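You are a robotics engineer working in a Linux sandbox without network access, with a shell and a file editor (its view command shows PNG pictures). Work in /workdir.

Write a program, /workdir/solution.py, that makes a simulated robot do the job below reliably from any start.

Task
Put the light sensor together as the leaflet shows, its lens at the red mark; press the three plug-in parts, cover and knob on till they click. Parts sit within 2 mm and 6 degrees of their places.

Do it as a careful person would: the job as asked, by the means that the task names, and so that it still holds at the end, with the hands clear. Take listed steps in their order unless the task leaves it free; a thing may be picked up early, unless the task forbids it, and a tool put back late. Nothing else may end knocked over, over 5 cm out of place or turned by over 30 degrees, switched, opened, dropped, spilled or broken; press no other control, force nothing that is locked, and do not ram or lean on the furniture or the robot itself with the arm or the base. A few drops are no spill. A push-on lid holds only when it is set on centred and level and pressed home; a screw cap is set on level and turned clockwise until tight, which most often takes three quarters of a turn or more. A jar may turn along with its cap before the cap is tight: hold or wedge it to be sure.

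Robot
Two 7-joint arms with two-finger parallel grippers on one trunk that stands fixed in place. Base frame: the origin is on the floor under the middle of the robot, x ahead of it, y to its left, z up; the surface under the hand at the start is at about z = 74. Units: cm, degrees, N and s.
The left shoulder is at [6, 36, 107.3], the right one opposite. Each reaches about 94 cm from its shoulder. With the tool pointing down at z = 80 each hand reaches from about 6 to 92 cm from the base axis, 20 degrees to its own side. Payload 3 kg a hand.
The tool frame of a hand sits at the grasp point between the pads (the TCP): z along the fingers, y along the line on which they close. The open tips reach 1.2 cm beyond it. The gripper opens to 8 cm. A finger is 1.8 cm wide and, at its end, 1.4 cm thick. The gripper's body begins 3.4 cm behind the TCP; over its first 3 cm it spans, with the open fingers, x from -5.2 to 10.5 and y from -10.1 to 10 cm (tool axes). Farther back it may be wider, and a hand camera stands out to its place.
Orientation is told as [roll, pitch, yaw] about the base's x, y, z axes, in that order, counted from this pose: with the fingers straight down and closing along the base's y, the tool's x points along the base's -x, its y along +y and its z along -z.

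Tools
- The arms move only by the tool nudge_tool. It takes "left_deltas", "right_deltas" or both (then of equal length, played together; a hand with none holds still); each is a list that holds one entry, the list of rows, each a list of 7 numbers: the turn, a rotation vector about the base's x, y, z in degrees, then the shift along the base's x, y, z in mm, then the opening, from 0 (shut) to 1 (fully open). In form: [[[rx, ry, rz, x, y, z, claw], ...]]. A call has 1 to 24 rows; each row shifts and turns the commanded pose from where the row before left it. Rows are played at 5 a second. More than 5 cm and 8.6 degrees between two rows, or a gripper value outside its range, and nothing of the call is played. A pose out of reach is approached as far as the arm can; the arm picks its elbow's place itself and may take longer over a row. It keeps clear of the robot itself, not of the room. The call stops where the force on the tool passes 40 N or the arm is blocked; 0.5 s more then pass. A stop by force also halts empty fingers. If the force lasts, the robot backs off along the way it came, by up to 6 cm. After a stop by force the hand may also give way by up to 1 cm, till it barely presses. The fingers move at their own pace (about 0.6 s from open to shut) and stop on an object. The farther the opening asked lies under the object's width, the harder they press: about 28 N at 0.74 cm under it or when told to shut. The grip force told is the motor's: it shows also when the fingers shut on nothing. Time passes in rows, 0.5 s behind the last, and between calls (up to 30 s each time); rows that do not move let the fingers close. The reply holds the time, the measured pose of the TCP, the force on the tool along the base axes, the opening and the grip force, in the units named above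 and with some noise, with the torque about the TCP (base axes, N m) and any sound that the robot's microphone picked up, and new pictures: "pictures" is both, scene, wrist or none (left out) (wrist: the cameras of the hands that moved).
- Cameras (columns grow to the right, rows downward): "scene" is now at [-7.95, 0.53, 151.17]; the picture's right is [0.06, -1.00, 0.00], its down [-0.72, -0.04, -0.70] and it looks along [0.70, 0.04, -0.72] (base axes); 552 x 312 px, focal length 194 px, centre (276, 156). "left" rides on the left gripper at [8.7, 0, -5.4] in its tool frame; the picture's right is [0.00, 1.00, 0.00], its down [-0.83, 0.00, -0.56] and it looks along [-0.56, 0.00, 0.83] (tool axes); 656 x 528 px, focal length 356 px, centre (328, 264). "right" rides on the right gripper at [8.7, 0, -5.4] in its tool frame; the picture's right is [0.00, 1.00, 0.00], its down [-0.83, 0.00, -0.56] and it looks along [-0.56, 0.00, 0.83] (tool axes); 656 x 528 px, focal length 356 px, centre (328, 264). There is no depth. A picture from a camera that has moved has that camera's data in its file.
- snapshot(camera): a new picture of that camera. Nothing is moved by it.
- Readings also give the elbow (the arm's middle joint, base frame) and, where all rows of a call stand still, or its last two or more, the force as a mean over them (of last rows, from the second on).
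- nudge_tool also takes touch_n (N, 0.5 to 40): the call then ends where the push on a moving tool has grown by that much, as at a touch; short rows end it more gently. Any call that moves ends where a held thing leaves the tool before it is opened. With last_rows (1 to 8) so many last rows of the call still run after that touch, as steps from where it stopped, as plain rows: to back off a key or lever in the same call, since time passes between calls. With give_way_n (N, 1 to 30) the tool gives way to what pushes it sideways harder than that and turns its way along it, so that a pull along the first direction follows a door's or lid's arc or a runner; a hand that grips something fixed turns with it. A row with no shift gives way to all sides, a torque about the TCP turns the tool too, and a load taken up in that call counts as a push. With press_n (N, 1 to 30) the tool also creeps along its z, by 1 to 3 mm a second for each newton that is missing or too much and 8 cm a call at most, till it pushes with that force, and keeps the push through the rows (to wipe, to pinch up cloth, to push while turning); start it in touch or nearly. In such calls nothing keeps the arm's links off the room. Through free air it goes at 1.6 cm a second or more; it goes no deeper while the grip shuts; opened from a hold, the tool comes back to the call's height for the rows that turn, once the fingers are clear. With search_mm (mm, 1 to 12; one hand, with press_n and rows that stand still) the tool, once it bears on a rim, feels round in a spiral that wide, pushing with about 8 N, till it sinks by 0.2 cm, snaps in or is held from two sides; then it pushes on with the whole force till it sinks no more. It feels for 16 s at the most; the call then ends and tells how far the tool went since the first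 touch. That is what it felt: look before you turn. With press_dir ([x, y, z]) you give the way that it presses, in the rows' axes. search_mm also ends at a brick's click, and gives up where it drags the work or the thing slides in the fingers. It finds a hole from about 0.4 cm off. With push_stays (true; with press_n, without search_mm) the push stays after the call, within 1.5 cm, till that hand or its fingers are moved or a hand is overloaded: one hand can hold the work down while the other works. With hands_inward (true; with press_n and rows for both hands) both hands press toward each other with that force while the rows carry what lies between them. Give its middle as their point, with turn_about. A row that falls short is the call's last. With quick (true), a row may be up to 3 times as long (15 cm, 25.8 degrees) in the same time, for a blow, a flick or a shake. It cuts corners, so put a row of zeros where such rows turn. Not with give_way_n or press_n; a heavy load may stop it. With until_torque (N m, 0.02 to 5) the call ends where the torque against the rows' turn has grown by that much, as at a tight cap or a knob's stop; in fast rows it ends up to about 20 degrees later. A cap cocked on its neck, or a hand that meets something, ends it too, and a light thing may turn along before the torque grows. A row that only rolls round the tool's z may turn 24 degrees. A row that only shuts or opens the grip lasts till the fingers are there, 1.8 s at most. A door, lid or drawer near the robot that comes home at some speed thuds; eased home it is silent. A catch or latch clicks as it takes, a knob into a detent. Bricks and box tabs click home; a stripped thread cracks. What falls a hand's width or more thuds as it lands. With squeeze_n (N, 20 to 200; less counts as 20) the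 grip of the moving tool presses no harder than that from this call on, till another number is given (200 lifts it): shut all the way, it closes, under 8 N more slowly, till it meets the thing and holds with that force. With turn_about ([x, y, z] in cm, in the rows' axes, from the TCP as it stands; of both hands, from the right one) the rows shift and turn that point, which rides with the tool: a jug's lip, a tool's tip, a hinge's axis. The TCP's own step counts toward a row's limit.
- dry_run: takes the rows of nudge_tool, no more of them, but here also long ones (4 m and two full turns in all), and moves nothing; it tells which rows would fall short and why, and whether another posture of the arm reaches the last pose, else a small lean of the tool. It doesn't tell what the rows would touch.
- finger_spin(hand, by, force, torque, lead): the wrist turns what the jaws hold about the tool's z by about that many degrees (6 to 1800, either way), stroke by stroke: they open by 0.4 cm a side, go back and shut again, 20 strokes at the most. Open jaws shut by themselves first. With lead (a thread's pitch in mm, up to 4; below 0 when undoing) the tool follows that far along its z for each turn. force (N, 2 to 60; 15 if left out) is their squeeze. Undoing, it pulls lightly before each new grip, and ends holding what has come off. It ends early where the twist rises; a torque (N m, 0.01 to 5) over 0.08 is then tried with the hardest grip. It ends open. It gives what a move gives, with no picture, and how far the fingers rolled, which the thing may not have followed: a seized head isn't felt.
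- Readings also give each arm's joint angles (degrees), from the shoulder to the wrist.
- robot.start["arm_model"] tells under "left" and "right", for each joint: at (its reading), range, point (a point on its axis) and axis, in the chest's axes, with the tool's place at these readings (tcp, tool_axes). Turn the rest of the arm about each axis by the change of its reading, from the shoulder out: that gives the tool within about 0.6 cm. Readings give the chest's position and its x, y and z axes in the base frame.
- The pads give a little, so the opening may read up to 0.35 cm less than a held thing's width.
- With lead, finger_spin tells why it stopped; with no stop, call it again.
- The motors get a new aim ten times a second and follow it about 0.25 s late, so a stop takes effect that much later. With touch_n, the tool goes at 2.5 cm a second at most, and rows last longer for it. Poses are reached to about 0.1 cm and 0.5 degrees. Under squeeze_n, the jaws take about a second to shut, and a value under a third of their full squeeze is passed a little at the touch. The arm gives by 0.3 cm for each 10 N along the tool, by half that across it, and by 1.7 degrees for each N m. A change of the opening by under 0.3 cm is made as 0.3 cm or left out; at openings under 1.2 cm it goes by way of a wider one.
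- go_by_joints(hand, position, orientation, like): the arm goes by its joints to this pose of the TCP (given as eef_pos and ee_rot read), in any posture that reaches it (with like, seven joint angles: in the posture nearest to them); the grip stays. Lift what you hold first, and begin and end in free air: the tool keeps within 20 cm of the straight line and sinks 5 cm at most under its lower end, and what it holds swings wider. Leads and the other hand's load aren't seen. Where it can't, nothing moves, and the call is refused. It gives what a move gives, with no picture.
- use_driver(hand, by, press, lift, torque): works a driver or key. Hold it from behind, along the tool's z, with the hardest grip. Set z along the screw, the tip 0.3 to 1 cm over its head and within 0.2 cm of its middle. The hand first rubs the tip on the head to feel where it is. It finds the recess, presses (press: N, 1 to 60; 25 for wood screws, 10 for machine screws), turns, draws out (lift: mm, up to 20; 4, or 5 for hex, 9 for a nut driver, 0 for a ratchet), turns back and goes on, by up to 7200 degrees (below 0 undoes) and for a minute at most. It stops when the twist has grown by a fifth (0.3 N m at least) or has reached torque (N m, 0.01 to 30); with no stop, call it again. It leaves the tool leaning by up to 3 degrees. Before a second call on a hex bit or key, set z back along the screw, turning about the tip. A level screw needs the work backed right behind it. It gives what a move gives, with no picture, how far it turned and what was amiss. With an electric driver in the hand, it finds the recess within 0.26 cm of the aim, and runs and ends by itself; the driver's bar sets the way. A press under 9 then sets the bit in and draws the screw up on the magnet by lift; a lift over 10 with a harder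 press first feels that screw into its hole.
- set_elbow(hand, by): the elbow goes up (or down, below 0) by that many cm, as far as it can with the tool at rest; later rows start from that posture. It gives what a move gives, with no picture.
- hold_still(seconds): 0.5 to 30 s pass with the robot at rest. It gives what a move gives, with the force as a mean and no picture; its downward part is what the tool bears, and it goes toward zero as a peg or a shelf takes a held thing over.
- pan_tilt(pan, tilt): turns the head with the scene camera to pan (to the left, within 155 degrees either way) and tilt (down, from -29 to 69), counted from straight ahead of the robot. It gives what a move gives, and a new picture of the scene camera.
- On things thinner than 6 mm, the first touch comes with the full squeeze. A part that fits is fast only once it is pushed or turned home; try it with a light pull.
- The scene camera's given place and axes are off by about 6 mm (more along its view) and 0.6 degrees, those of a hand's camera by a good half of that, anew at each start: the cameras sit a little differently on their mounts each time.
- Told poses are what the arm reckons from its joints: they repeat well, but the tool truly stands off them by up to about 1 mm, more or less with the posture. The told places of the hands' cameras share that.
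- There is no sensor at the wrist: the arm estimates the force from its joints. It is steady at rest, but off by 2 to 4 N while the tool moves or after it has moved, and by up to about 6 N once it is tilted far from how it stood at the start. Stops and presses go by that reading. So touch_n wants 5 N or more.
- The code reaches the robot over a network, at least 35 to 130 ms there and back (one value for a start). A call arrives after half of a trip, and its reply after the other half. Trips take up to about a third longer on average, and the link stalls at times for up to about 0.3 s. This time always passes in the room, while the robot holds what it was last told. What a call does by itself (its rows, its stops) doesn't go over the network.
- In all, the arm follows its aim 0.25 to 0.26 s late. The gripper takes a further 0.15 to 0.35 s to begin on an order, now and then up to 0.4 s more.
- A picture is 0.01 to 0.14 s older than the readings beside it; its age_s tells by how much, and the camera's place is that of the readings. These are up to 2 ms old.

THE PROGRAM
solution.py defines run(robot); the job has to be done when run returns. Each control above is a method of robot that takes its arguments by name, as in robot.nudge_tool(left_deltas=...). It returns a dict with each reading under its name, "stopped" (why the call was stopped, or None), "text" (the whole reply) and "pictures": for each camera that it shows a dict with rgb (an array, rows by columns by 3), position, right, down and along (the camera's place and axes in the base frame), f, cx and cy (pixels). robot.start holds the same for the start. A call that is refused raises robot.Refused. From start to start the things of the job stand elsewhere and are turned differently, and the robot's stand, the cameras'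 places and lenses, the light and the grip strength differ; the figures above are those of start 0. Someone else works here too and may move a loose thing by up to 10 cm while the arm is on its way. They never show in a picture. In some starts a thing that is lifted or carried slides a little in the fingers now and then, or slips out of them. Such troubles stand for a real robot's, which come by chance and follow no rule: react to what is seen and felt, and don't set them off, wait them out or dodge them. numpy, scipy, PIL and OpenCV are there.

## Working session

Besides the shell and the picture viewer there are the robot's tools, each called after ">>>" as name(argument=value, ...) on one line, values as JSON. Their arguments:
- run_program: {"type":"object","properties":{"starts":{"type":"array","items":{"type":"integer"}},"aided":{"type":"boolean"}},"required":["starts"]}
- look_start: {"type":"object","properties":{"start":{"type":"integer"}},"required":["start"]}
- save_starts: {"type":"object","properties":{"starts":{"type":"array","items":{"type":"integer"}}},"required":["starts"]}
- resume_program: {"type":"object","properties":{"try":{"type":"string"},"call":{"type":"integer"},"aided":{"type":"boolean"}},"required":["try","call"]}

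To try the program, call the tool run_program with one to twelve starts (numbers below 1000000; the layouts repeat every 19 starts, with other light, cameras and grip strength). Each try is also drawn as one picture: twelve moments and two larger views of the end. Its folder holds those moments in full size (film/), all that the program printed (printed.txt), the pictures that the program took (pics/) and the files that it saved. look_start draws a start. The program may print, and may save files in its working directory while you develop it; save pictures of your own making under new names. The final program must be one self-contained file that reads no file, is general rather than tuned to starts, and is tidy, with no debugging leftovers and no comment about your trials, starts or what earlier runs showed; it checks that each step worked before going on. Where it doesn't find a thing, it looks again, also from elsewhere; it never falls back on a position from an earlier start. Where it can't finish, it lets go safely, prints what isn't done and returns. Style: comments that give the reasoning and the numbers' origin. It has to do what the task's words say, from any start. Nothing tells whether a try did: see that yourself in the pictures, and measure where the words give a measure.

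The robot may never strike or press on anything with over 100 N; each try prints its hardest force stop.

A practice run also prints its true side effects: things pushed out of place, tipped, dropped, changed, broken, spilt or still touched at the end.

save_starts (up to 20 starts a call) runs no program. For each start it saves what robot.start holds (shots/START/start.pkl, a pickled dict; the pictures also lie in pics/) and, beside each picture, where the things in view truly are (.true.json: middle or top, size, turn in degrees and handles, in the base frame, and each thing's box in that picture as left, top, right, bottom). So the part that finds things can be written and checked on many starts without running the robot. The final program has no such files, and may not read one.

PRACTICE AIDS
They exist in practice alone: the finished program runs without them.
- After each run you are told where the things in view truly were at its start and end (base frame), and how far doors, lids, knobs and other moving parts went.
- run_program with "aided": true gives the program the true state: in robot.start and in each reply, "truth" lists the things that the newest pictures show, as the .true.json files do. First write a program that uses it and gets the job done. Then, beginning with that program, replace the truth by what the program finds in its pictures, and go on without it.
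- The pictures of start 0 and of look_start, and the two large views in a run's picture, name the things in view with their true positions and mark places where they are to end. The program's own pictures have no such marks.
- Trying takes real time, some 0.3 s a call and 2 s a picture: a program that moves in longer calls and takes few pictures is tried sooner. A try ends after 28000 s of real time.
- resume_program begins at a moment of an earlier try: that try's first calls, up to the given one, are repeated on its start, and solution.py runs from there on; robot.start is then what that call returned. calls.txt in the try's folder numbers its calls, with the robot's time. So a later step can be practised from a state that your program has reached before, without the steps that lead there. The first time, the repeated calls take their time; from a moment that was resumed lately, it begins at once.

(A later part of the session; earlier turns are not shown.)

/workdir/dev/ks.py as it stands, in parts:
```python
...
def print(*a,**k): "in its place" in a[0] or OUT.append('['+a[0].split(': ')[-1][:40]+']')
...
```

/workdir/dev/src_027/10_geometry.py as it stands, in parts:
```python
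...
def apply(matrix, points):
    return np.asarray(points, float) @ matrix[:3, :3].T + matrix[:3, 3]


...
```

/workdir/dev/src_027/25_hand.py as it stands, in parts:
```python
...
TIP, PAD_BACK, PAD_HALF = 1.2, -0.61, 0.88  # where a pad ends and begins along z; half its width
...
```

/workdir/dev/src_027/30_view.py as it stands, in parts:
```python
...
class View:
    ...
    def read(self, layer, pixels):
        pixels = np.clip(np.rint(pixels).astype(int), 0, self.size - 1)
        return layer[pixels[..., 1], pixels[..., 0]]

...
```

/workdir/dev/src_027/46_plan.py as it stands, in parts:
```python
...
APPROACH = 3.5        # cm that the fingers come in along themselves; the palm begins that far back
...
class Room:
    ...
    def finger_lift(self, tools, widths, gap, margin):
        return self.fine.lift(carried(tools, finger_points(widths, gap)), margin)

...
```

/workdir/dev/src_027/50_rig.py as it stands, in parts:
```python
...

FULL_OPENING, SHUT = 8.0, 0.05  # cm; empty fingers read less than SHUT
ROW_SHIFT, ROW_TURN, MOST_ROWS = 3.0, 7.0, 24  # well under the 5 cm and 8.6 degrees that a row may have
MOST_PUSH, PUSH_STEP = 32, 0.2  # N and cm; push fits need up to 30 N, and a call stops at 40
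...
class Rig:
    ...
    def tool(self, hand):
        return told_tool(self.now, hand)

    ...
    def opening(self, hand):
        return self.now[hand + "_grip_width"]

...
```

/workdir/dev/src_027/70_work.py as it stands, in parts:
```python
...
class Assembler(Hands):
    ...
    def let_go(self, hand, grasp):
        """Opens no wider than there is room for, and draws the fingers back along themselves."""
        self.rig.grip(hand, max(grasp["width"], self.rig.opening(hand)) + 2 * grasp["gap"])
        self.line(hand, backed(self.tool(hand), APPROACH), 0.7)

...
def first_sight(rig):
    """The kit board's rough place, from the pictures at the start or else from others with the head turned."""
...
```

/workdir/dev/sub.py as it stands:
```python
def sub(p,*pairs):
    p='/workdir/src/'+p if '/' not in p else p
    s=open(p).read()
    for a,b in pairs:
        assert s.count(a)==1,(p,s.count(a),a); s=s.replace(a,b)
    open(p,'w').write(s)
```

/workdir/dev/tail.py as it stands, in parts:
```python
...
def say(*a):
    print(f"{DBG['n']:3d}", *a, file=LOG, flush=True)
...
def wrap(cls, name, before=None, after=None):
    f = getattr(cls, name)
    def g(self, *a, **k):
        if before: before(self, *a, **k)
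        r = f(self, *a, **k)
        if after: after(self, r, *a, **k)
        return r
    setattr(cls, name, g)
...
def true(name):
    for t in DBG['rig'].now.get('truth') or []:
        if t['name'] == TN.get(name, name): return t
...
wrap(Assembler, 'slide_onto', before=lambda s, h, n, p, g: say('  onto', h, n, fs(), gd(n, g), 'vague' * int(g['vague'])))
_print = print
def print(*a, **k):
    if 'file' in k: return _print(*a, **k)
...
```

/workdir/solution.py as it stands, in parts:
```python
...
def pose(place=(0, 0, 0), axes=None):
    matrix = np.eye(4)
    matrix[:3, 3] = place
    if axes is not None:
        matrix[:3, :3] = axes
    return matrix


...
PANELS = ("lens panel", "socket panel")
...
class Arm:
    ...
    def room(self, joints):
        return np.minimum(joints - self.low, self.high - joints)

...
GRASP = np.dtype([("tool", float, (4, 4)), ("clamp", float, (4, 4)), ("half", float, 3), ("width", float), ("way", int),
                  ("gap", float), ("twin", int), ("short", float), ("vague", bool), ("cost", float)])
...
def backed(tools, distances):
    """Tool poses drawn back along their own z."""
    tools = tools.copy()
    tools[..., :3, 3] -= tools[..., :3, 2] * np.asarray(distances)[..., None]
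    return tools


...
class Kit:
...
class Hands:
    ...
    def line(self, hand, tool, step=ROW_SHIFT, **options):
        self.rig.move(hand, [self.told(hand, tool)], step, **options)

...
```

```bash
cd /workdir && python - <<'E'
exec(open('/workdir/dev/sub.py').read())
import glob
print(glob.glob('src/*'))
E
grep -n "early, rate" -A8 src/*.py | head -30; grep -n "def let_go" -A5 src/*.py; cat dev/sub.py; cat dev/mk.sh
```

```text
['src/44_grasps.py', 'src/60_hands.py', 'src/42_relief.py', 'src/25_hand.py', 'src/10_geometry.py', 'src/30_view.py', 'src/46_plan.py', 'src/00_head.py', 'src/55_kit.py', 'src/20_shapes.py', 'src/50_rig.py', 'src/70_work.py', 'src/28_colour.py', 'src/32_find.py', 'src/40_arms.py']
src/46_plan.py:127:        early, rate = (1.6, 0.1) if name in PANELS else (0.25, 3)
src/46_plan.py-128-        found = []
src/46_plan.py-129-        for twin, seat in enumerate(seats):
src/46_plan.py-130-            tried, tools = grasps.copy(), seat @ grasps["tool"]
src/46_plan.py-131-            extra, palm = np.full(len(grasps), np.inf), room.palm_lift(tools)
src/46_plan.py-132-            for gap, margin, penalty in SQUEEZES[1:]:
src/46_plan.py-133-                short = np.maximum(palm, room.finger_lift(tools, grasps["width"], gap, margin))
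src/46_plan.py-134-                cost = np.where(short <= early + leeway, penalty + rate * (short + 0.15).clip(0), np.inf)
src/46_plan.py-135-                better = cost < extra
src/70_work.py:133:    def let_go(self, hand, grasp):
src/70_work.py-134-        """Opens no wider than there is room for, and draws the fingers back along themselves."""
src/70_work.py-135-        self.rig.grip(hand, max(grasp["width"], self.rig.opening(hand)) + 2 * grasp["gap"])
src/70_work.py-136-        self.line(hand, backed(self.tool(hand), APPROACH), 0.7)
src/70_work.py-137-
src/70_work.py-138-    def hand_over(self, route):
def sub(p,*pairs):
    p='/workdir/src/'+p if '/' not in p else p
    s=open(p).read()
    for a,b in pairs:
        assert s.count(a)==1,(p,s.count(a),a); s=s.replace(a,b)
    open(p,'w').write(s)
#!/bin/bash
cat /workdir/src/*.py "$@" > /workdir/solution.py
```

```bash
cd /workdir && python - <<'E'
exec(open('/workdir/dev/sub.py').read())
sub('46_plan.py',
("""        early, rate = (1.6, 0.1) if name in PANELS else (0.25, 3)
""","""        early, rate = (1.6, 0.1) if name in PANELS else (0.25, 3)
        # Opened round the board's trimmer, the fingers are as wide as the base inside, so they stay well above its walls.
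        spare = 0.3 if name == "board" else 0
"""),
("""short = np.maximum(palm, room.finger_lift(tools, grasps["width"], gap, margin))""",
 """short = np.maximum(palm, room.finger_lift(tools, grasps["width"], gap, margin) + spare)"""))
sub('70_work.py',
("""        self.rig.grip(hand, max(grasp["width"], self.rig.opening(hand)) + 2 * grasp["gap"])
        self.line(hand, backed(self.tool(hand), APPROACH), 0.7)
""","""        width = max(grasp["width"], self.rig.opening(hand))
        self.rig.grip(hand, width + 2 * grasp["gap"])
        if self.rig.opening(hand) < self.rig.asked[hand] - 0.15:  # their backs press on something and would lift it
            self.rig.grip(hand, max(width + 0.05, self.rig.opening(hand) - LEAST_CHANGE))
        self.line(hand, backed(self.tool(hand), APPROACH), 0.7)
"""))
sub('50_rig.py',
("""FULL_OPENING, SHUT = 8.0, 0.05  # cm; empty fingers read less than SHUT
""","""FULL_OPENING, SHUT, LEAST_CHANGE = 8.0, 0.05, 0.3  # cm; empty fingers read less than SHUT
"""))
E
cat > dev/t_wedge.py <<'E'


def run(robot):
    rig = Rig(robot); rig.asked['left'] = 0
    kit = Kit(first_sight(rig) if 0 else pose((64, 4, 74.8))); work = Assembler(rig, kit)
    g = np.zeros(1, GRASP)[0]; g['width'], g['gap'] = 1.4, 0.35
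    grip = rig.grip
    def logged(h, o): grip(h, o); print('asked', o, 'got', rig.opening(h))
    rig.grip = logged
    work.let_go('left', g)
    for t in robot.snapshot(camera='left')['truth']:
        if any(k in t['name'] for k in ('base', 'circuit')): print(t['name'], t['centre'], t['tilt'])
E
dev/mk.sh dev/t_wedge.py; awk 'length>120' solution.py
```

```text
        # Opened round the board's trimmer, the fingers are as wide as the base inside, so they stay well above its walls.
```

>>> resume_program(try="028_start131", call=70, aided=true)

```text
start 131: the program ran to its end; ended at 136 s after 4 calls; force stops 0; side effects: eye board is still touched; picture: runs/032_start131/film.png
truly, at the start (base frame, cm): lens panel middle [73.9, 8.3, 75.2], turned -178.0 degrees; socket panel middle [71.5, -3.4, 75.7], turned -61.0 degrees; circuit board middle [65.3, 16.6, 77.4], turned -117.0 degrees; relay middle [71.2, -6.8, 75.5], turned 127.0 degrees; blade fuse middle [73.3, -14.2, 75.1], turned 177.0 degrees; terminal plug middle [76.3, -12.8, 74.5], turned -160.0 degrees; sensor cover middle [59.9, -9.9, 76.1], turned -129.0 degrees; trimmer knob middle [58.8, 22.5, 75.4], turned 11.0 degrees; grey t-shirt middle [60.7, 51.7, 78.4], its own corners (two of the hem, then the upper outer ends) [[61.5, 42.3, 74.4], [58.8, 52.8, 74.2], [73.6, 43.7, 75.2], [54.7, 44.8, 74.1]], the middle of its top edge [63.9, 62.8, 74.4], 12% lying open; sensor base middle [64.0, 4.0, 76.7], turned -90.0 degrees; yellow cloth middle [56.6, -42.9, 75.7], its own corners [[66.7, -40.4, 74.8], [64.6, -48.4, 74.1], [51.4, -46.5, 74.1], [51.7, -32.9, 74.1]], 29% lying open; sensor kit board middle [64.0, 4.0, 75.1], turned -90.0 degrees
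truly, at the end (base frame, cm): lens panel middle [73.9, 8.3, 75.2], turned -178.0 degrees; socket panel middle [71.5, -3.4, 75.7], turned -61.0 degrees; circuit board middle [64.0, 4.1, 81.1], turned -90.0 degrees; relay middle [71.2, -6.8, 75.5], turned 127.0 degrees; blade fuse middle [73.3, -14.2, 75.1], turned 177.0 degrees; terminal plug middle [76.3, -12.8, 74.5], turned -160.0 degrees; sensor cover middle [59.9, -9.9, 76.1], turned -129.0 degrees; sensor base middle [63.9, 4.1, 76.7], turned -90.0 degrees; sensor kit board middle [64.0, 4.0, 75.1], turned -90.0 degrees; yellow cloth middle [56.6, -42.9, 75.7], its own corners [[66.7, -40.4, 74.8], [64.6, -48.4, 74.1], [51.4, -46.5, 74.1], [51.7, -32.9, 74.1]], 29% lying open; sensor leaflet middle [89.9, 8.3, 87.3], turned -93.0 degrees
asked 2.0999999999999996 got 1.8
asked 1.5 got 1.39
circuit board [64.0, 4.1, 81.1] 0
sensor base [63.9, 4.1, 76.7] 0
```

```bash
cd /workdir && python - <<'E'
exec(open('/workdir/dev/sub.py').read())
sub('46_plan.py',
("""        # Opened round the board's trimmer, the fingers are as wide as the base inside, so they stay well above its walls.
""","""        # Opened round the board's trimmer, the fingers are wider than the base inside, so they keep above its walls.
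"""))
sub('70_work.py',
("""        width = max(grasp["width"], self.rig.opening(hand))
        self.rig.grip(hand, width + 2 * grasp["gap"])
        if self.rig.opening(hand) < self.rig.asked[hand] - 0.15:  # their backs press on something and would lift it
            self.rig.grip(hand, max(width + 0.05, self.rig.opening(hand) - LEAST_CHANGE))
""","""        opening = max(grasp["width"], self.rig.opening(hand)) + 2 * grasp["gap"]
        self.rig.grip(hand, opening)
        if self.rig.opening(hand) < self.rig.asked[hand] - 0.2:
            # Their backs are wedged in something that they would lift, so the part is let go a little higher.
            self.rig.grip(hand, 0)
            self.line(hand, backed(self.tool(hand), 0.35))
            self.rig.grip(hand, opening)
"""))
sub('50_rig.py',
("""FULL_OPENING, SHUT, LEAST_CHANGE = 8.0, 0.05, 0.3  # cm""","""FULL_OPENING, SHUT = 8.0, 0.05  # cm"""))
E
dev/mk.sh dev/t_wedge.py; awk 'length>120' solution.py
```

```text
(no output)
```

>>> resume_program(try="028_start131", call=70, aided=true)

```text
start 131: the program ran to its end; ended at 139 s after 6 calls; force stops 0; side effects: none; picture: runs/033_start131/film.png
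truly, at the start (base frame, cm): lens panel middle [73.9, 8.3, 75.2], turned -178.0 degrees; socket panel middle [71.5, -3.4, 75.7], turned -61.0 degrees; circuit board middle [65.3, 16.6, 77.4], turned -117.0 degrees; relay middle [71.2, -6.8, 75.5], turned 127.0 degrees; blade fuse middle [73.3, -14.2, 75.1], turned 177.0 degrees; terminal plug middle [76.3, -12.8, 74.5], turned -160.0 degrees; sensor cover middle [59.9, -9.9, 76.1], turned -129.0 degrees; trimmer knob middle [58.8, 22.5, 75.4], turned 11.0 degrees; grey t-shirt middle [60.7, 51.7, 78.4], its own corners (two of the hem, then the upper outer ends) [[61.5, 42.3, 74.4], [58.8, 52.8, 74.2], [73.6, 43.7, 75.2], [54.7, 44.8, 74.1]], the middle of its top edge [63.9, 62.8, 74.4], 12% lying open; sensor base middle [64.0, 4.0, 76.7], turned -90.0 degrees; yellow cloth middle [56.6, -42.9, 75.7], its own corners [[66.7, -40.4, 74.8], [64.6, -48.4, 74.1], [51.4, -46.5, 74.1], [51.7, -32.9, 74.1]], 29% lying open; sensor kit board middle [64.0, 4.0, 75.1], turned -90.0 degrees
truly, at the end (base frame, cm): lens panel middle [73.9, 8.3, 75.2], turned -178.0 degrees; socket panel middle [71.5, -3.4, 75.7], turned -61.0 degrees; circuit board middle [64.0, 4.0, 77.7], turned -90.0 degrees; relay middle [71.2, -6.8, 75.5], turned 127.0 degrees; blade fuse middle [73.3, -14.2, 75.1], turned 177.0 degrees; terminal plug middle [76.3, -12.8, 74.5], turned -160.0 degrees; sensor cover middle [59.9, -9.9, 76.1], turned -129.0 degrees; sensor base middle [64.0, 4.1, 76.7], turned -90.0 degrees; sensor kit board middle [64.0, 4.0, 75.1], turned -90.0 degrees; yellow cloth middle [56.6, -42.9, 75.7], its own corners [[66.7, -40.4, 74.8], [64.6, -48.4, 74.1], [51.4, -46.5, 74.1], [51.7, -32.9, 74.1]], 29% lying open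; sensor leaflet middle [89.9, 8.3, 87.3], turned -93.0 degrees
asked 2.0999999999999996 got 1.8
asked 0 got 1.36
asked 2.0999999999999996 got 2.06
circuit board [64.0, 4.0, 77.7] 0
sensor base [64.0, 4.1, 76.7] 0
```

```bash
cd /workdir && python - <<'E'
s=open('dev/tail.py').read()
if 'OPENED' not in s:
    s=s.replace("""_print = print
""","""wrap(Rig, 'grip', after=lambda s, r, h, o: say(f'  OPENED {h} {s.asked[h]:.2f} got {s.opening(h)} diff {s.opening(h) - s.asked[h]:.2f}') if o > 0 else None)
wrap(Assembler, 'insert', before=lambda s, f: say(f"  FINAL {s.kit.held.name} short {f['short']:.2f} gap {f['gap']:.2f} tipz {apply(s.kit.held.grasp['tool'], TIP * Z)[2]:.2f}"))
def _base(s, v, reading, hand):
    for n in ('sensor base', 'sensor kit board'):
        if (t := true(n)) and 'centre' in t:
            c = np.array(t['centre']); d = c - DBG.setdefault(n, c)
            if np.abs(d).max() > 0.25 or t.get('tilt', 0) > 1: say('  BASEMOVED', n, d, t.get('tilt'))
wrap(Kit, 'see', after=_base)
_print = print
""")
    open('dev/tail.py','w').write(s)
E
dev/mk.sh dev/tail.py
```

```text
(no output)
```

>>> run_program(starts=[131,134,135,136,137,138,139,140,141,142,143,144], aided=true)

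```text
start 131: the program ran to its end; ended at 1080 s after 652 calls; force stops 0; side effects: none; picture: runs/034_start131/film.png
truly, at the start (base frame, cm): lens panel middle [73.9, 8.3, 75.2], turned -178.0 degrees; socket panel middle [71.5, -3.4, 75.7], turned -61.0 degrees; circuit board middle [65.3, 16.6, 77.4], turned -117.0 degrees; relay middle [71.2, -6.8, 75.5], turned 127.0 degrees; blade fuse middle [73.3, -14.2, 75.1], turned 177.0 degrees; terminal plug middle [76.3, -12.8, 74.5], turned -160.0 degrees; sensor cover middle [59.9, -9.9, 76.1], turned -129.0 degrees; trimmer knob middle [58.8, 22.5, 75.4], turned 11.0 degrees; grey t-shirt middle [60.7, 51.7, 78.4], its own corners (two of the hem, then the upper outer ends) [[61.5, 42.3, 74.4], [58.8, 52.8, 74.2], [73.6, 43.7, 75.2], [54.7, 44.8, 74.1]], the middle of its top edge [63.9, 62.8, 74.4], 12% lying open; sensor base middle [64.0, 4.0, 76.7], turned -90.0 degrees; yellow cloth middle [56.6, -42.9, 75.7], its own corners [[66.7, -40.4, 74.8], [64.6, -48.4, 74.1], [51.4, -46.5, 74.1], [51.7, -32.9, 74.1]], 29% lying open; sensor kit board middle [64.0, 4.0, 75.1], turned -90.0 degrees
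truly, at the end (base frame, cm): socket panel middle [64.0, -1.7, 76.8], turned -90.0 degrees; sensor cover middle [64.1, 4.0, 77.6], turned -90.0 degrees; trimmer knob middle [64.0, 4.0, 79.7], turned 12.0 degrees; grey t-shirt middle [60.7, 51.7, 78.4], its own corners (two of the hem, then the upper outer ends) [[61.5, 42.3, 74.4], [58.8, 52.8, 74.2], [73.6, 43.7, 75.2], [54.7, 44.8, 74.1]], the middle of its top edge [63.9, 62.8, 74.4], 12% lying open; yellow cloth middle [56.6, -42.9, 75.7], its own corners [[66.7, -40.4, 74.8], [64.6, -48.4, 74.1], [51.4, -46.5, 74.1], [51.7, -32.9, 74.1]], 29% lying open; folded grey t-shirt middle [45.3, 78.1, 76.9], turned -89.0 degrees; folded grey t-shirt middle [45.9, 78.8, 75.0], turned -91.0 degrees
652 calls 1 troubles 8 seated

start 134: the program ran to its end; ended at 1244 s after 776 calls; force stops 0; side effects: none; picture: runs/034_start134/film.png
truly, at the start (base frame, cm): lens panel middle [66.5, 16.0, 75.2], turned 148.0 degrees; socket panel middle [77.6, 8.8, 75.7], turned 161.0 degrees; circuit board middle [73.5, 11.5, 77.7], turned -90.0 degrees; relay middle [68.0, 7.2, 75.5], turned 0.0 degrees; blade fuse middle [76.7, -20.7, 75.1], turned -38.0 degrees; terminal plug middle [63.9, 9.5, 75.3], turned -25.0 degrees; sensor cover middle [78.1, -3.4, 76.1], turned -96.0 degrees; trimmer knob middle [69.8, -9.5, 75.4], turned -12.0 degrees; grey t-shirt middle [65.7, 46.7, 78.4], its own corners (two of the hem, then the upper outer ends) [[66.6, 37.3, 74.4], [63.8, 47.7, 74.2], [78.6, 38.6, 75.2], [59.8, 39.8, 74.1]], the middle of its top edge [69.0, 57.7, 74.4], 12% lying open; sensor base middle [69.0, -1.0, 76.7], turned -90.0 degrees; sensor kit board middle [69.0, -1.0, 75.1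], turned -90.0 degrees; yellow cloth middle [61.6, -48.0, 75.7], its own corners [[71.7, -45.4, 74.8], [69.6, -53.5, 74.1], [56.4, -51.5, 74.1], [56.7, -37.9, 74.1]], 29% lying open; sensor leaflet middle [97.2, 2.7, 87.3], turned -92.0 degrees
truly, at the end (base frame, cm): lens panel middle [69.1, 4.4, 76.8], turned -90.0 degrees; socket panel middle [69.1, -6.6, 76.8], turned -90.0 degrees; circuit board middle [69.1, -0.9, 77.7], turned -90.0 degrees; relay middle [69.1, 1.5, 77.0], turned 90.0 degrees; blade fuse middle [69.1, -2.5, 76.8], turned -90.0 degrees; terminal plug middle [69.1, -4.2, 76.9], turned -90.0 degrees; sensor cover middle [69.1, -1.0, 77.6], turned -90.0 degrees; trimmer knob middle [69.1, -0.9, 79.7], turned -21.0 degrees; grey t-shirt middle [65.7, 46.7, 78.4], its own corners (two of the hem, then the upper outer ends) [[66.6, 37.3, 74.4], [63.8, 47.7, 74.2], [78.6, 38.6, 75.2], [59.8, 39.8, 74.1]], the middle of its top edge [69.0, 57.7, 74.4], 12% lying open; yellow cloth middle [61.6, -48.0, 75.7], its own corners [[71.7, -45.4, 74.8], [69.6, -53.5, 74.1], [56.4, -51.5, 74.1], [56.7, -37.9, 74.1]], 29% lying open; folded grey t-shirt middle [50.4, 73.1, 76.9], turned -89.0 degrees; folded grey t-shirt middle [50.9, 73.7, 75.0], turned -91.0 degrees
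776 calls 0 troubles 8 seated

start 135: the program ran to its end; ended at 1244 s after 769 calls; force stops 0; side effects: none; picture: runs/034_start135/film.png
truly, at the start (base frame, cm): lens panel middle [63.5, 10.9, 75.2], turned -175.0 degrees; socket panel middle [59.9, 18.1, 75.7], turned 104.0 degrees; circuit board middle [74.5, 18.5, 76.9], turned -88.0 degrees; relay middle [74.3, 6.5, 75.5], turned -165.0 degrees; blade fuse middle [65.4, -10.5, 75.1], turned -102.0 degrees; terminal plug middle [69.1, -14.6, 75.3], turned -120.0 degrees; sensor cover middle [59.5, -16.0, 76.1], turned -88.0 degrees; trimmer knob middle [74.4, -14.4, 75.4], turned -57.0 degrees; sensor base middle [64.0, -1.0, 76.7], turned -90.0 degrees; sensor kit board middle [64.0, -1.0, 75.1], turned -90.0 degrees; grey t-shirt middle [60.7, 46.7, 78.4], its own corners (two of the hem, then the upper outer ends) [[61.6, 37.3, 74.4], [58.8, 47.8, 74.2], [73.6, 38.7, 75.2], [54.7, 39.8, 74.1]], the middle of its top edge [63.9, 57.8, 74.4], 12% lying open; sensor leaflet middle [89.8, -0.5, 87.3], turned -94.0 degrees; yellow cloth middle [56.6, -47.9, 75.7], its own corners [[66.7, -45.4, 74.8], [64.6, -53.4, 74.1], [51.4, -51.5, 74.1], [51.7, -37.9, 74.1]], 29% lying open
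truly, at the end (base frame, cm): socket panel middle [64.0, -6.6, 76.8], turned -91.0 degrees; circuit board middle [64.0, -0.9, 77.7], turned -90.0 degrees; sensor cover middle [64.0, -0.9, 77.6], turned -90.0 degrees; grey t-shirt middle [60.7, 46.7, 78.4], its own corners (two of the hem, then the upper outer ends) [[61.6, 37.3, 74.4], [58.8, 47.8, 74.2], [73.6, 38.7, 75.2], [54.7, 39.8, 74.1]], the middle of its top edge [63.9, 57.8, 74.4], 12% lying open; yellow cloth middle [56.6, -47.9, 75.7], its own corners [[66.7, -45.4, 74.8], [64.6, -53.4, 74.1], [51.4, -51.5, 74.1], [51.7, -37.9, 74.1]], 29% lying open; folded grey t-shirt middle [45.3, 73.1, 76.9], turned -89.0 degrees; folded grey t-shirt middle [45.9, 73.8, 75.0], turned -91.0 degrees
769 calls 2 troubles 8 seated

start 136: the program ran to its end; ended at 1205 s after 739 calls; force stops 0; side effects: none; picture: runs/034_start136/film.png
truly, at the start (base frame, cm): lens panel middle [60.4, 24.9, 75.2], turned 141.0 degrees; socket panel middle [77.1, 9.4, 74.8], turned 136.0 degrees; circuit board middle [70.7, 23.1, 77.6], turned -143.0 degrees; relay middle [59.8, 20.7, 75.5], turned -1.0 degrees; blade fuse middle [77.1, 11.4, 74.3], turned 22.0 degrees; terminal plug middle [68.3, 0.9, 75.3], turned 169.0 degrees; sensor cover middle [59.5, -6.0, 76.1], turned -88.0 degrees; trimmer knob middle [69.4, 12.9, 75.4], turned 46.0 degrees; sensor base middle [64.0, 9.0, 76.7], turned -90.0 degrees; grey t-shirt middle [60.7, 56.7, 78.4], its own corners (two of the hem, then the upper outer ends) [[61.6, 47.3, 74.4], [58.8, 57.7, 74.2], [73.6, 48.6, 75.2], [54.8, 49.8, 74.1]], the middle of its top edge [64.0, 67.7, 74.4], 12% lying open; sensor kit board middle [64.0, 9.0, 75.1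], turned -90.0 degrees; yellow cloth middle [56.6, -38.0, 75.7], its own corners [[66.7, -35.4, 74.8], [64.6, -43.5, 74.1], [51.4, -41.5, 74.1], [51.7, -27.9, 74.1]], 29% lying open; sensor leaflet middle [91.1, 10.4, 87.3], turned -90.0 degrees
truly, at the end (base frame, cm): sensor cover middle [64.1, 9.0, 77.6], turned -90.0 degrees; trimmer knob middle [64.1, 9.0, 79.7], turned 42.0 degrees; grey t-shirt middle [60.7, 56.7, 78.4], its own corners (two of the hem, then the upper outer ends) [[61.6, 47.3, 74.4], [58.8, 57.7, 74.2], [73.6, 48.6, 75.2], [54.8, 49.8, 74.1]], the middle of its top edge [64.0, 67.7, 74.4], 12% lying open; yellow cloth middle [56.6, -38.0, 75.7], its own corners [[66.7, -35.4, 74.8], [64.6, -43.5, 74.1], [51.4, -41.5, 74.1], [51.7, -27.9, 74.1]], 29% lying open; folded grey t-shirt middle [45.4, 83.1, 76.9], turned -89.0 degrees; folded grey t-shirt middle [45.9, 83.7, 75.0], turned -91.0 degrees
739 calls 0 troubles 8 seated

start 137: the program ran to its end; ended at 1540 s after 944 calls; force stops 0; side effects: none; picture: runs/034_start137/film.png
truly, at the start (base frame, cm): lens panel middle [68.7, 15.5, 75.7], turned 90.0 degrees; socket panel middle [62.0, 17.1, 75.6], turned 99.0 degrees; circuit board middle [74.6, 20.3, 76.9], turned 90.0 degrees; relay middle [74.5, -10.7, 75.5], turned -133.0 degrees; blade fuse middle [67.1, -9.0, 75.1], turned -100.0 degrees; terminal plug middle [73.0, 2.0, 75.3], turned 157.0 degrees; sensor cover middle [59.1, -22.4, 76.1], turned -125.0 degrees; trimmer knob middle [70.3, -12.6, 75.4], turned 139.0 degrees; sensor base middle [64.0, -1.0, 76.7], turned -90.0 degrees; grey t-shirt middle [60.7, 46.7, 78.4], its own corners (two of the hem, then the upper outer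 ends) [[61.6, 37.3, 74.4], [58.8, 47.7, 74.2], [73.6, 38.6, 75.2], [54.8, 39.8, 74.1]], the middle of its top edge [64.0, 57.7, 74.4], 12% lying open; sensor kit board middle [64.0, -1.0, 75.1], turned -90.0 degrees; yellow cloth middle [56.6, -48.0, 75.7], its own corners [[66.7, -45.4, 74.8], [64.6, -53.5, 74.1], [51.4, -51.5, 74.1], [51.7, -37.9, 74.1]], 29% lying open; sensor leaflet middle [90.7, -4.5, 87.3], turned -85.0 degrees
truly, at the end (base frame, cm): lens panel middle [64.0, 4.3, 76.8], turned -90.0 degrees; socket panel middle [64.0, -6.6, 76.8], turned -90.0 degrees; circuit board middle [64.1, -0.9, 77.7], turned -90.0 degrees; relay middle [64.1, 1.5, 77.0], turned 90.0 degrees; blade fuse middle [64.1, -2.5, 76.8], turned -90.0 degrees; terminal plug middle [64.1, -4.2, 76.9], turned 90.0 degrees; sensor cover middle [64.1, -1.0, 77.6], turned -90.0 degrees; trimmer knob middle [64.1, -0.9, 79.7], turned -131.0 degrees; grey t-shirt middle [60.7, 46.7, 78.4], its own corners (two of the hem, then the upper outer ends) [[61.6, 37.3, 74.4], [58.8, 47.7, 74.2], [73.6, 38.6, 75.2], [54.8, 39.8, 74.1]], the middle of its top edge [64.0, 57.7, 74.4], 12% lying open; yellow cloth middle [56.6, -48.0, 75.7], its own corners [[66.7, -45.4, 74.8], [64.6, -53.5, 74.1], [51.4, -51.5, 74.1], [51.7, -37.9, 74.1]], 29% lying open; folded grey t-shirt middle [45.4, 73.1, 76.9], turned -89.0 degrees; folded grey t-shirt middle [45.9, 73.7, 75.0], turned -91.0 degrees
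944 calls 1 troubles 8 seated

start 138: the program ran to its end; ended at 1142 s after 677 calls; force stops 0; side effects: none; picture: runs/034_start138/film.png
truly, at the start (base frame, cm): lens panel middle [73.5, 14.9, 76.5], turned -90.0 degrees; socket panel middle [65.0, 13.8, 76.5], turned -90.0 degrees; circuit board middle [75.4, 10.7, 77.5], turned -175.0 degrees; relay middle [82.0, -10.1, 75.1], turned 91.0 degrees; blade fuse middle [81.7, -16.1, 74.3], turned -149.0 degrees; terminal plug middle [76.8, -17.4, 75.3], turned -47.0 degrees; sensor cover middle [66.7, -27.2, 76.1], turned -111.0 degrees; trimmer knob middle [75.2, -5.1, 75.4], turned 171.0 degrees; grey t-shirt middle [65.7, 41.7, 78.4], its own corners (two of the hem, then the upper outer ends) [[66.6, 32.3, 74.4], [63.8, 42.8, 74.2], [78.6, 33.7, 75.2], [59.7, 34.8, 74.1]], the middle of its top edge [68.9, 52.8, 74.4], 12% lying open; sensor base middle [69.0, -6.0, 76.7], turned -90.0 degrees; sensor kit board middle [69.0, -6.0, 75.1], turned -90.0 degrees; yellow cloth middle [61.6, -52.9, 75.7], its own corners [[71.7, -50.4, 74.8], [69.7, -58.4, 74.1], [56.4, -56.5, 74.1], [56.7, -42.9, 74.1]], 29% lying open
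truly, at the end (base frame, cm): socket panel middle [69.1, -11.7, 76.8], turned -90.0 degrees; sensor cover middle [69.1, -6.0, 77.6], turned -90.0 degrees; grey t-shirt middle [65.7, 41.7, 78.4], its own corners (two of the hem, then the upper outer ends) [[66.6, 32.3, 74.4], [63.8, 42.8, 74.2], [78.6, 33.7, 75.2], [59.7, 34.8, 74.1]], the middle of its top edge [68.9, 52.8, 74.4], 12% lying open; yellow cloth middle [61.6, -52.9, 75.7], its own corners [[71.7, -50.4, 74.8], [69.7, -58.4, 74.1], [56.4, -56.5, 74.1], [56.7, -42.9, 74.1]], 29% lying open; folded grey t-shirt middle [50.3, 68.1, 76.9], turned -89.0 degrees; folded grey t-shirt middle [50.9, 68.8, 75.0], turned -91.0 degrees
677 calls 1 troubles 8 seated

start 139: the program ran to its end; ended at 1150 s after 691 calls; force stops 1, the hardest at 40 N; side effects: none; picture: runs/034_start139/film.png
truly, at the start (base frame, cm): lens panel middle [73.9, 16.1, 75.2], turned 176.0 degrees; socket panel middle [73.1, 1.3, 75.7], turned -74.0 degrees; circuit board middle [62.9, 11.7, 76.9], turned -55.0 degrees; relay middle [73.3, -16.9, 75.5], turned 155.0 degrees; blade fuse middle [76.3, -21.1, 74.3], turned -14.0 degrees; terminal plug middle [71.5, -7.2, 75.3], turned 159.0 degrees; sensor cover middle [61.4, -14.3, 76.1], turned -89.0 degrees; trimmer knob middle [76.5, 10.9, 74.8], turned -95.0 degrees; sensor base middle [64.0, -1.0, 76.7], turned -90.0 degrees; sensor kit board middle [64.0, -1.0, 75.1], turned -90.0 degrees; yellow cloth middle [56.6, -47.9, 75.7], its own corners [[66.7, -45.4, 74.8], [64.6, -53.4, 74.1], [51.4, -51.5, 74.1], [51.7, -37.9, 74.1]], 29% lying open; grey t-shirt middle [60.7, 46.7, 78.4], its own corners (two of the hem, then the upper outer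 ends) [[61.6, 37.3, 74.4], [58.8, 47.8, 74.2], [73.6, 38.7, 75.2], [54.7, 39.8, 74.1]], the middle of its top edge [63.9, 57.8, 74.4], 12% lying open; sensor leaflet middle [89.3, 2.1, 87.3], turned -89.0 degrees
truly, at the end (base frame, cm): sensor cover middle [64.1, -1.0, 77.6], turned -90.0 degrees; trimmer knob middle [64.1, -1.0, 79.7], turned 26.0 degrees; grey t-shirt middle [60.7, 46.7, 78.4], its own corners (two of the hem, then the upper outer ends) [[61.6, 37.3, 74.4], [58.8, 47.8, 74.2], [73.6, 38.7, 75.2], [54.7, 39.8, 74.1]], the middle of its top edge [63.9, 57.8, 74.4], 12% lying open; yellow cloth middle [56.6, -47.9, 75.7], its own corners [[66.7, -45.4, 74.8], [64.6, -53.4, 74.1], [51.4, -51.5, 74.1], [51.7, -37.9, 74.1]], 29% lying open; folded grey t-shirt middle [45.3, 73.1, 76.9], turned -89.0 degrees; folded grey t-shirt middle [45.9, 73.8, 75.0], turned -91.0 degrees
691 calls 1 troubles 8 seated

start 140: the program ran to its end; ended at 1053 s after 632 calls; force stops 1, the hardest at 40 N; side effects: none; picture: runs/034_start140/film.png
truly, at the start (base frame, cm): lens panel middle [65.2, 30.2, 76.5], turned 116.0 degrees; socket panel middle [60.6, 25.0, 75.7], turned -147.0 degrees; circuit board middle [68.5, 21.5, 77.7], turned -90.0 degrees; relay middle [74.5, -7.7, 75.5], turned -171.0 degrees; blade fuse middle [76.1, 12.6, 74.3], turned 26.0 degrees; terminal plug middle [71.5, 9.1, 75.3], turned -42.0 degrees; sensor cover middle [59.7, -8.9, 76.1], turned -130.0 degrees; trimmer knob middle [58.8, 0.1, 75.4], turned 143.0 degrees; sensor leaflet middle [89.1, 2.3, 87.3], turned -90.0 degrees; yellow cloth middle [56.6, -37.9, 75.7], its own corners [[66.7, -35.4, 74.8], [64.6, -43.4, 74.1], [51.4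, -41.5, 74.1], [51.7, -27.9, 74.1]], 29% lying open; sensor base middle [64.0, 9.0, 76.7], turned -90.0 degrees; sensor kit board middle [64.0, 9.0, 75.1], turned -90.0 degrees; grey t-shirt middle [60.7, 56.7, 78.4], its own corners (two of the hem, then the upper outer ends) [[61.5, 47.3, 74.4], [58.8, 57.8, 74.2], [73.6, 48.7, 75.2], [54.7, 49.8, 74.1]], the middle of its top edge [63.9, 67.8, 74.4], 12% lying open
truly, at the end (base frame, cm): socket panel middle [64.1, 3.4, 76.8], turned -90.0 degrees; sensor cover middle [64.1, 9.1, 77.6], turned -90.0 degrees; trimmer knob middle [64.1, 9.1, 79.7], turned -168.0 degrees; grey t-shirt middle [60.7, 56.7, 78.4], its own corners (two of the hem, then the upper outer ends) [[61.5, 47.3, 74.4], [58.8, 57.8, 74.2], [73.6, 48.7, 75.2], [54.7, 49.8, 74.1]], the middle of its top edge [63.9, 67.8, 74.4], 12% lying open; yellow cloth middle [56.6, -37.9, 75.7], its own corners [[66.7, -35.4, 74.8], [64.6, -43.4, 74.1], [51.4, -41.5, 74.1], [51.7, -27.9, 74.1]], 29% lying open; folded grey t-shirt middle [45.3, 83.1, 76.9], turned -89.0 degrees; folded grey t-shirt middle [45.9, 83.8, 75.0], turned -91.0 degrees
632 calls 0 troubles 8 seated

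start 141: the program ran to its end; ended at 1069 s after 689 calls; force stops 0; side effects: none; picture: runs/034_start141/film.png
truly, at the start (base frame, cm): lens panel middle [74.1, 14.8, 75.2], turned 172.0 degrees; socket panel middle [59.5, 14.9, 75.7], turned -103.0 degrees; circuit board middle [73.9, 5.5, 77.1], turned -72.0 degrees; relay middle [76.3, -5.0, 75.0], turned -81.0 degrees; blade fuse middle [71.1, -16.3, 75.1], turned 38.0 degrees; terminal plug middle [67.2, -19.7, 75.3], turned -46.0 degrees; sensor cover middle [60.8, -19.7, 76.1], turned 78.0 degrees; trimmer knob middle [71.2, -7.1, 75.4], turned -117.0 degrees; yellow cloth middle [56.6, -47.9, 75.7], its own corners [[66.7, -45.4, 74.8], [64.6, -53.4, 74.1], [51.4, -51.5, 74.1], [51.7, -37.9, 74.1]], 29% lying open; grey t-shirt middle [60.7, 46.7, 78.4], its own corners (two of the hem, then the upper outer ends) [[61.6, 37.3, 74.4], [58.8, 47.8, 74.2], [73.6, 38.7, 75.2], [54.7, 39.8, 74.1]], the middle of its top edge [63.9, 57.8, 74.4], 12% lying open; sensor base middle [64.0, -1.0, 76.7], turned -90.0 degrees; sensor kit board middle [64.0, -1.0, 75.1], turned -90.0 degrees; sensor leaflet middle [90.3, -2.5, 87.3], turned -89.0 degrees
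truly, at the end (base frame, cm): lens panel middle [64.1, 4.4, 76.8], turned -90.0 degrees; socket panel middle [64.1, -6.6, 76.8], turned -90.0 degrees; circuit board middle [64.1, -0.9, 77.7], turned -90.0 degrees; relay middle [64.1, 1.6, 77.0], turned 90.0 degrees; blade fuse middle [64.1, -2.4, 76.8], turned -89.0 degrees; terminal plug middle [64.1, -4.2, 76.9], turned -90.0 degrees; sensor cover middle [64.1, -0.9, 77.6], turned 90.0 degrees; trimmer knob middle [64.1, -0.9, 79.7], turned -99.0 degrees; grey t-shirt middle [60.7, 46.7, 78.4], its own corners (two of the hem, then the upper outer ends) [[61.6, 37.3, 74.4], [58.8, 47.8, 74.2], [73.6, 38.7, 75.2], [54.7, 39.8, 74.1]], the middle of its top edge [63.9, 57.8, 74.4], 12% lying open; yellow cloth middle [56.6, -47.9, 75.7], its own corners [[66.7, -45.4, 74.8], [64.6, -53.4, 74.1], [51.4, -51.5, 74.1], [51.7, -37.9, 74.1]], 29% lying open; folded grey t-shirt middle [45.3, 73.1, 76.9], turned -89.0 degrees; folded grey t-shirt middle [45.9, 73.8, 75.0], turned -91.0 degrees
689 calls 0 troubles 8 seated

start 142: the program ran to its end; ended at 1148 s after 714 calls; force stops 0; side effects: none; picture: runs/034_start142/film.png
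truly, at the start (base frame, cm): lens panel middle [79.1, -0.3, 75.2], turned -178.0 degrees; socket panel middle [63.0, 22.2, 75.7], turned 160.0 degrees; circuit board middle [75.5, 16.4, 76.9], turned 177.0 degrees; relay middle [75.6, 8.5, 75.5], turned -136.0 degrees; blade fuse middle [79.7, 11.3, 75.1], turned -3.0 degrees; terminal plug middle [69.4, -14.9, 75.3], turned 115.0 degrees; sensor cover middle [65.0, -7.3, 76.1], turned 171.0 degrees; trimmer knob middle [73.9, 4.9, 75.4], turned -87.0 degrees; grey t-shirt middle [65.7, 51.7, 78.4], its own corners (two of the hem, then the upper outer ends) [[66.5, 42.3, 74.4], [63.8, 52.8, 74.2], [78.6, 43.7, 75.2], [59.7, 44.8, 74.1]], the middle of its top edge [68.9, 62.8, 74.4], 12% lying open; sensor base middle [69.0, 4.0, 76.7], turned -90.0 degrees; sensor kit board middle [69.0, 4.0, 75.1], turned -90.0 degrees; yellow cloth middle [61.6, -42.9, 75.7], its own corners [[71.7, -40.4, 74.8], [69.6, -48.4, 74.1], [56.4, -46.5, 74.1], [56.7, -32.9, 74.1]], 29% lying open; sensor leaflet middle [94.2, 9.9, 87.3], turned -92.0 degrees
truly, at the end (base frame, cm): socket panel middle [69.1, -1.7, 76.8], turned -90.0 degrees; sensor cover middle [69.1, 4.0, 77.6], turned 90.0 degrees; trimmer knob middle [69.1, 4.0, 79.7], turned 160.0 degrees; grey t-shirt middle [65.7, 51.7, 78.4], its own corners (two of the hem, then the upper outer ends) [[66.5, 42.3, 74.4], [63.8, 52.8, 74.2], [78.6, 43.7, 75.2], [59.7, 44.8, 74.1]], the middle of its top edge [68.9, 62.8, 74.4], 12% lying open; yellow cloth middle [61.6, -42.9, 75.7], its own corners [[71.7, -40.4, 74.8], [69.6, -48.4, 74.1], [56.4, -46.5, 74.1], [56.7, -32.9, 74.1]], 29% lying open; folded grey t-shirt middle [50.3, 78.1, 76.9], turned -89.0 degrees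; folded grey t-shirt middle [50.9, 78.8, 75.0], turned -91.0 degrees
714 calls 0 troubles 8 seated

start 143: the program ran to its end; ended at 1151 s after 715 calls; force stops 0; side effects: none; picture: runs/034_start143/film.png
truly, at the start (base frame, cm): lens panel middle [70.5, 6.6, 75.2], turned 84.0 degrees; socket panel middle [61.1, 4.9, 75.7], turned 53.0 degrees; circuit board middle [73.6, -6.9, 76.9], turned -87.0 degrees; relay middle [62.6, 8.7, 75.5], turned -60.0 degrees; blade fuse middle [66.5, -16.1, 75.1], turned -77.0 degrees; terminal plug middle [71.4, -17.7, 75.3], turned -89.0 degrees; sensor cover middle [60.6, -23.0, 76.1], turned 96.0 degrees; trimmer knob middle [74.6, 1.5, 75.4], turned 168.0 degrees; yellow cloth middle [56.6, -52.9, 75.7], its own corners [[66.7, -50.4, 74.8], [64.7, -58.4, 74.1], [51.4, -56.5, 74.1], [51.7, -42.9, 74.1]], 29% lying open; sensor base middle [64.0, -6.0, 76.7], turned -90.0 degrees; sensor kit board middle [64.0, -6.0, 75.1], turned -90.0 degrees; grey t-shirt middle [60.7, 41.7, 78.4], its own corners (two of the hem, then the upper outer ends) [[61.6, 32.3, 74.4], [58.8, 42.8, 74.2], [73.6, 33.7, 75.2], [54.7, 34.8, 74.1]], the middle of its top edge [63.9, 52.8, 74.4], 12% lying open; sensor leaflet middle [90.9, 1.8, 87.3], turned -93.0 degrees
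truly, at the end (base frame, cm): socket panel middle [64.1, -11.7, 76.8], turned -90.0 degrees; sensor cover middle [64.1, -6.0, 77.6], turned 90.0 degrees; trimmer knob middle [64.1, -6.0, 79.7], turned 108.0 degrees; grey t-shirt middle [60.7, 41.7, 78.4], its own corners (two of the hem, then the upper outer ends) [[61.6, 32.3, 74.4], [58.8, 42.8, 74.2], [73.6, 33.7, 75.2], [54.7, 34.8, 74.1]], the middle of its top edge [63.9, 52.8, 74.4], 12% lying open; yellow cloth middle [56.6, -52.9, 75.7], its own corners [[66.7, -50.4, 74.8], [64.7, -58.4, 74.1], [51.4, -56.5, 74.1], [51.7, -42.9, 74.1]], 29% lying open; folded grey t-shirt middle [45.3, 68.1, 76.9], turned -89.0 degrees; folded grey t-shirt middle [45.9, 68.8, 75.0], turned -91.0 degrees
715 calls 1 troubles 8 seated

start 144: the program ran to its end; ended at 4158 s after 1972 calls; force stops 0; side effects: none; picture: runs/034_start144/film.png
truly, at the start (base frame, cm): lens panel middle [74.3, 16.6, 75.2], turned 7.0 degrees; socket panel middle [78.1, 14.3, 75.7], turned -2.0 degrees; circuit board middle [65.3, 12.1, 76.9], turned -161.0 degrees; relay middle [74.2, 3.1, 75.5], turned -21.0 degrees; blade fuse middle [78.5, -22.8, 75.1], turned 37.0 degrees; terminal plug middle [78.3, -2.7, 75.3], turned 2.0 degrees; sensor cover middle [64.3, -21.2, 76.1], turned -103.0 degrees; trimmer knob middle [78.4, -14.1, 75.4], turned -177.0 degrees; yellow cloth middle [61.6, -48.0, 75.7], its own corners [[71.7, -45.4, 74.8], [69.6, -53.5, 74.1], [56.4, -51.5, 74.1], [56.7, -37.9, 74.1]], 29% lying open; sensor base middle [69.0, -1.0, 76.7], turned -90.0 degrees; sensor kit board middle [69.0, -1.0, 75.1], turned -90.0 degrees; grey t-shirt middle [65.7, 46.7, 78.4], its own corners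 (two of the hem, then the upper outer ends) [[66.6, 37.3, 74.4], [63.8, 47.7, 74.2], [78.6, 38.6, 75.2], [59.8, 39.8, 74.1]], the middle of its top edge [69.0, 57.7, 74.4], 12% lying open
truly, at the end (base frame, cm): lens panel middle [74.3, 16.6, 75.2], turned 9.0 degrees; socket panel middle [78.1, 14.3, 75.7], turned -2.0 degrees; circuit board middle [69.1, -1.0, 77.7], turned -90.0 degrees; relay middle [33.5, -5.7, 74.7], turned -59.0 degrees; terminal plug middle [78.3, -2.7, 75.3], turned 2.0 degrees; sensor cover middle [64.3, -21.2, 76.1], turned -104.0 degrees; trimmer knob middle [74.7, -7.4, 75.4], turned -177.0 degrees; sensor base middle [69.0, -1.0, 76.7], turned -90.0 degrees; sensor kit board middle [69.0, -1.0, 75.1], turned -90.0 degrees; sensor leaflet middle [92.9, -6.9, 87.3], turned -86.0 degrees; grey t-shirt middle [65.7, 46.7, 78.4], its own corners (two of the hem, then the upper outer ends) [[66.6, 37.3, 74.4], [63.8, 47.7, 74.2], [78.6, 38.6, 75.2], [59.8, 39.8, 74.1]], the middle of its top edge [69.0, 57.7, 74.4], 12% lying open; folded grey t-shirt middle [50.4, 73.1, 76.9], turned -89.0 degrees; folded grey t-shirt middle [50.9, 73.7, 75.0], turned -91.0 degrees; yellow cloth middle [61.6, -48.0, 75.7], its own corners [[71.7, -45.4, 74.8], [69.6, -53.5, 74.1], [56.4, -51.5, 74.1], [56.7, -37.9, 74.1]], 29% lying open
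CUT OFF
1972 calls 17 troubles 1 seated
```

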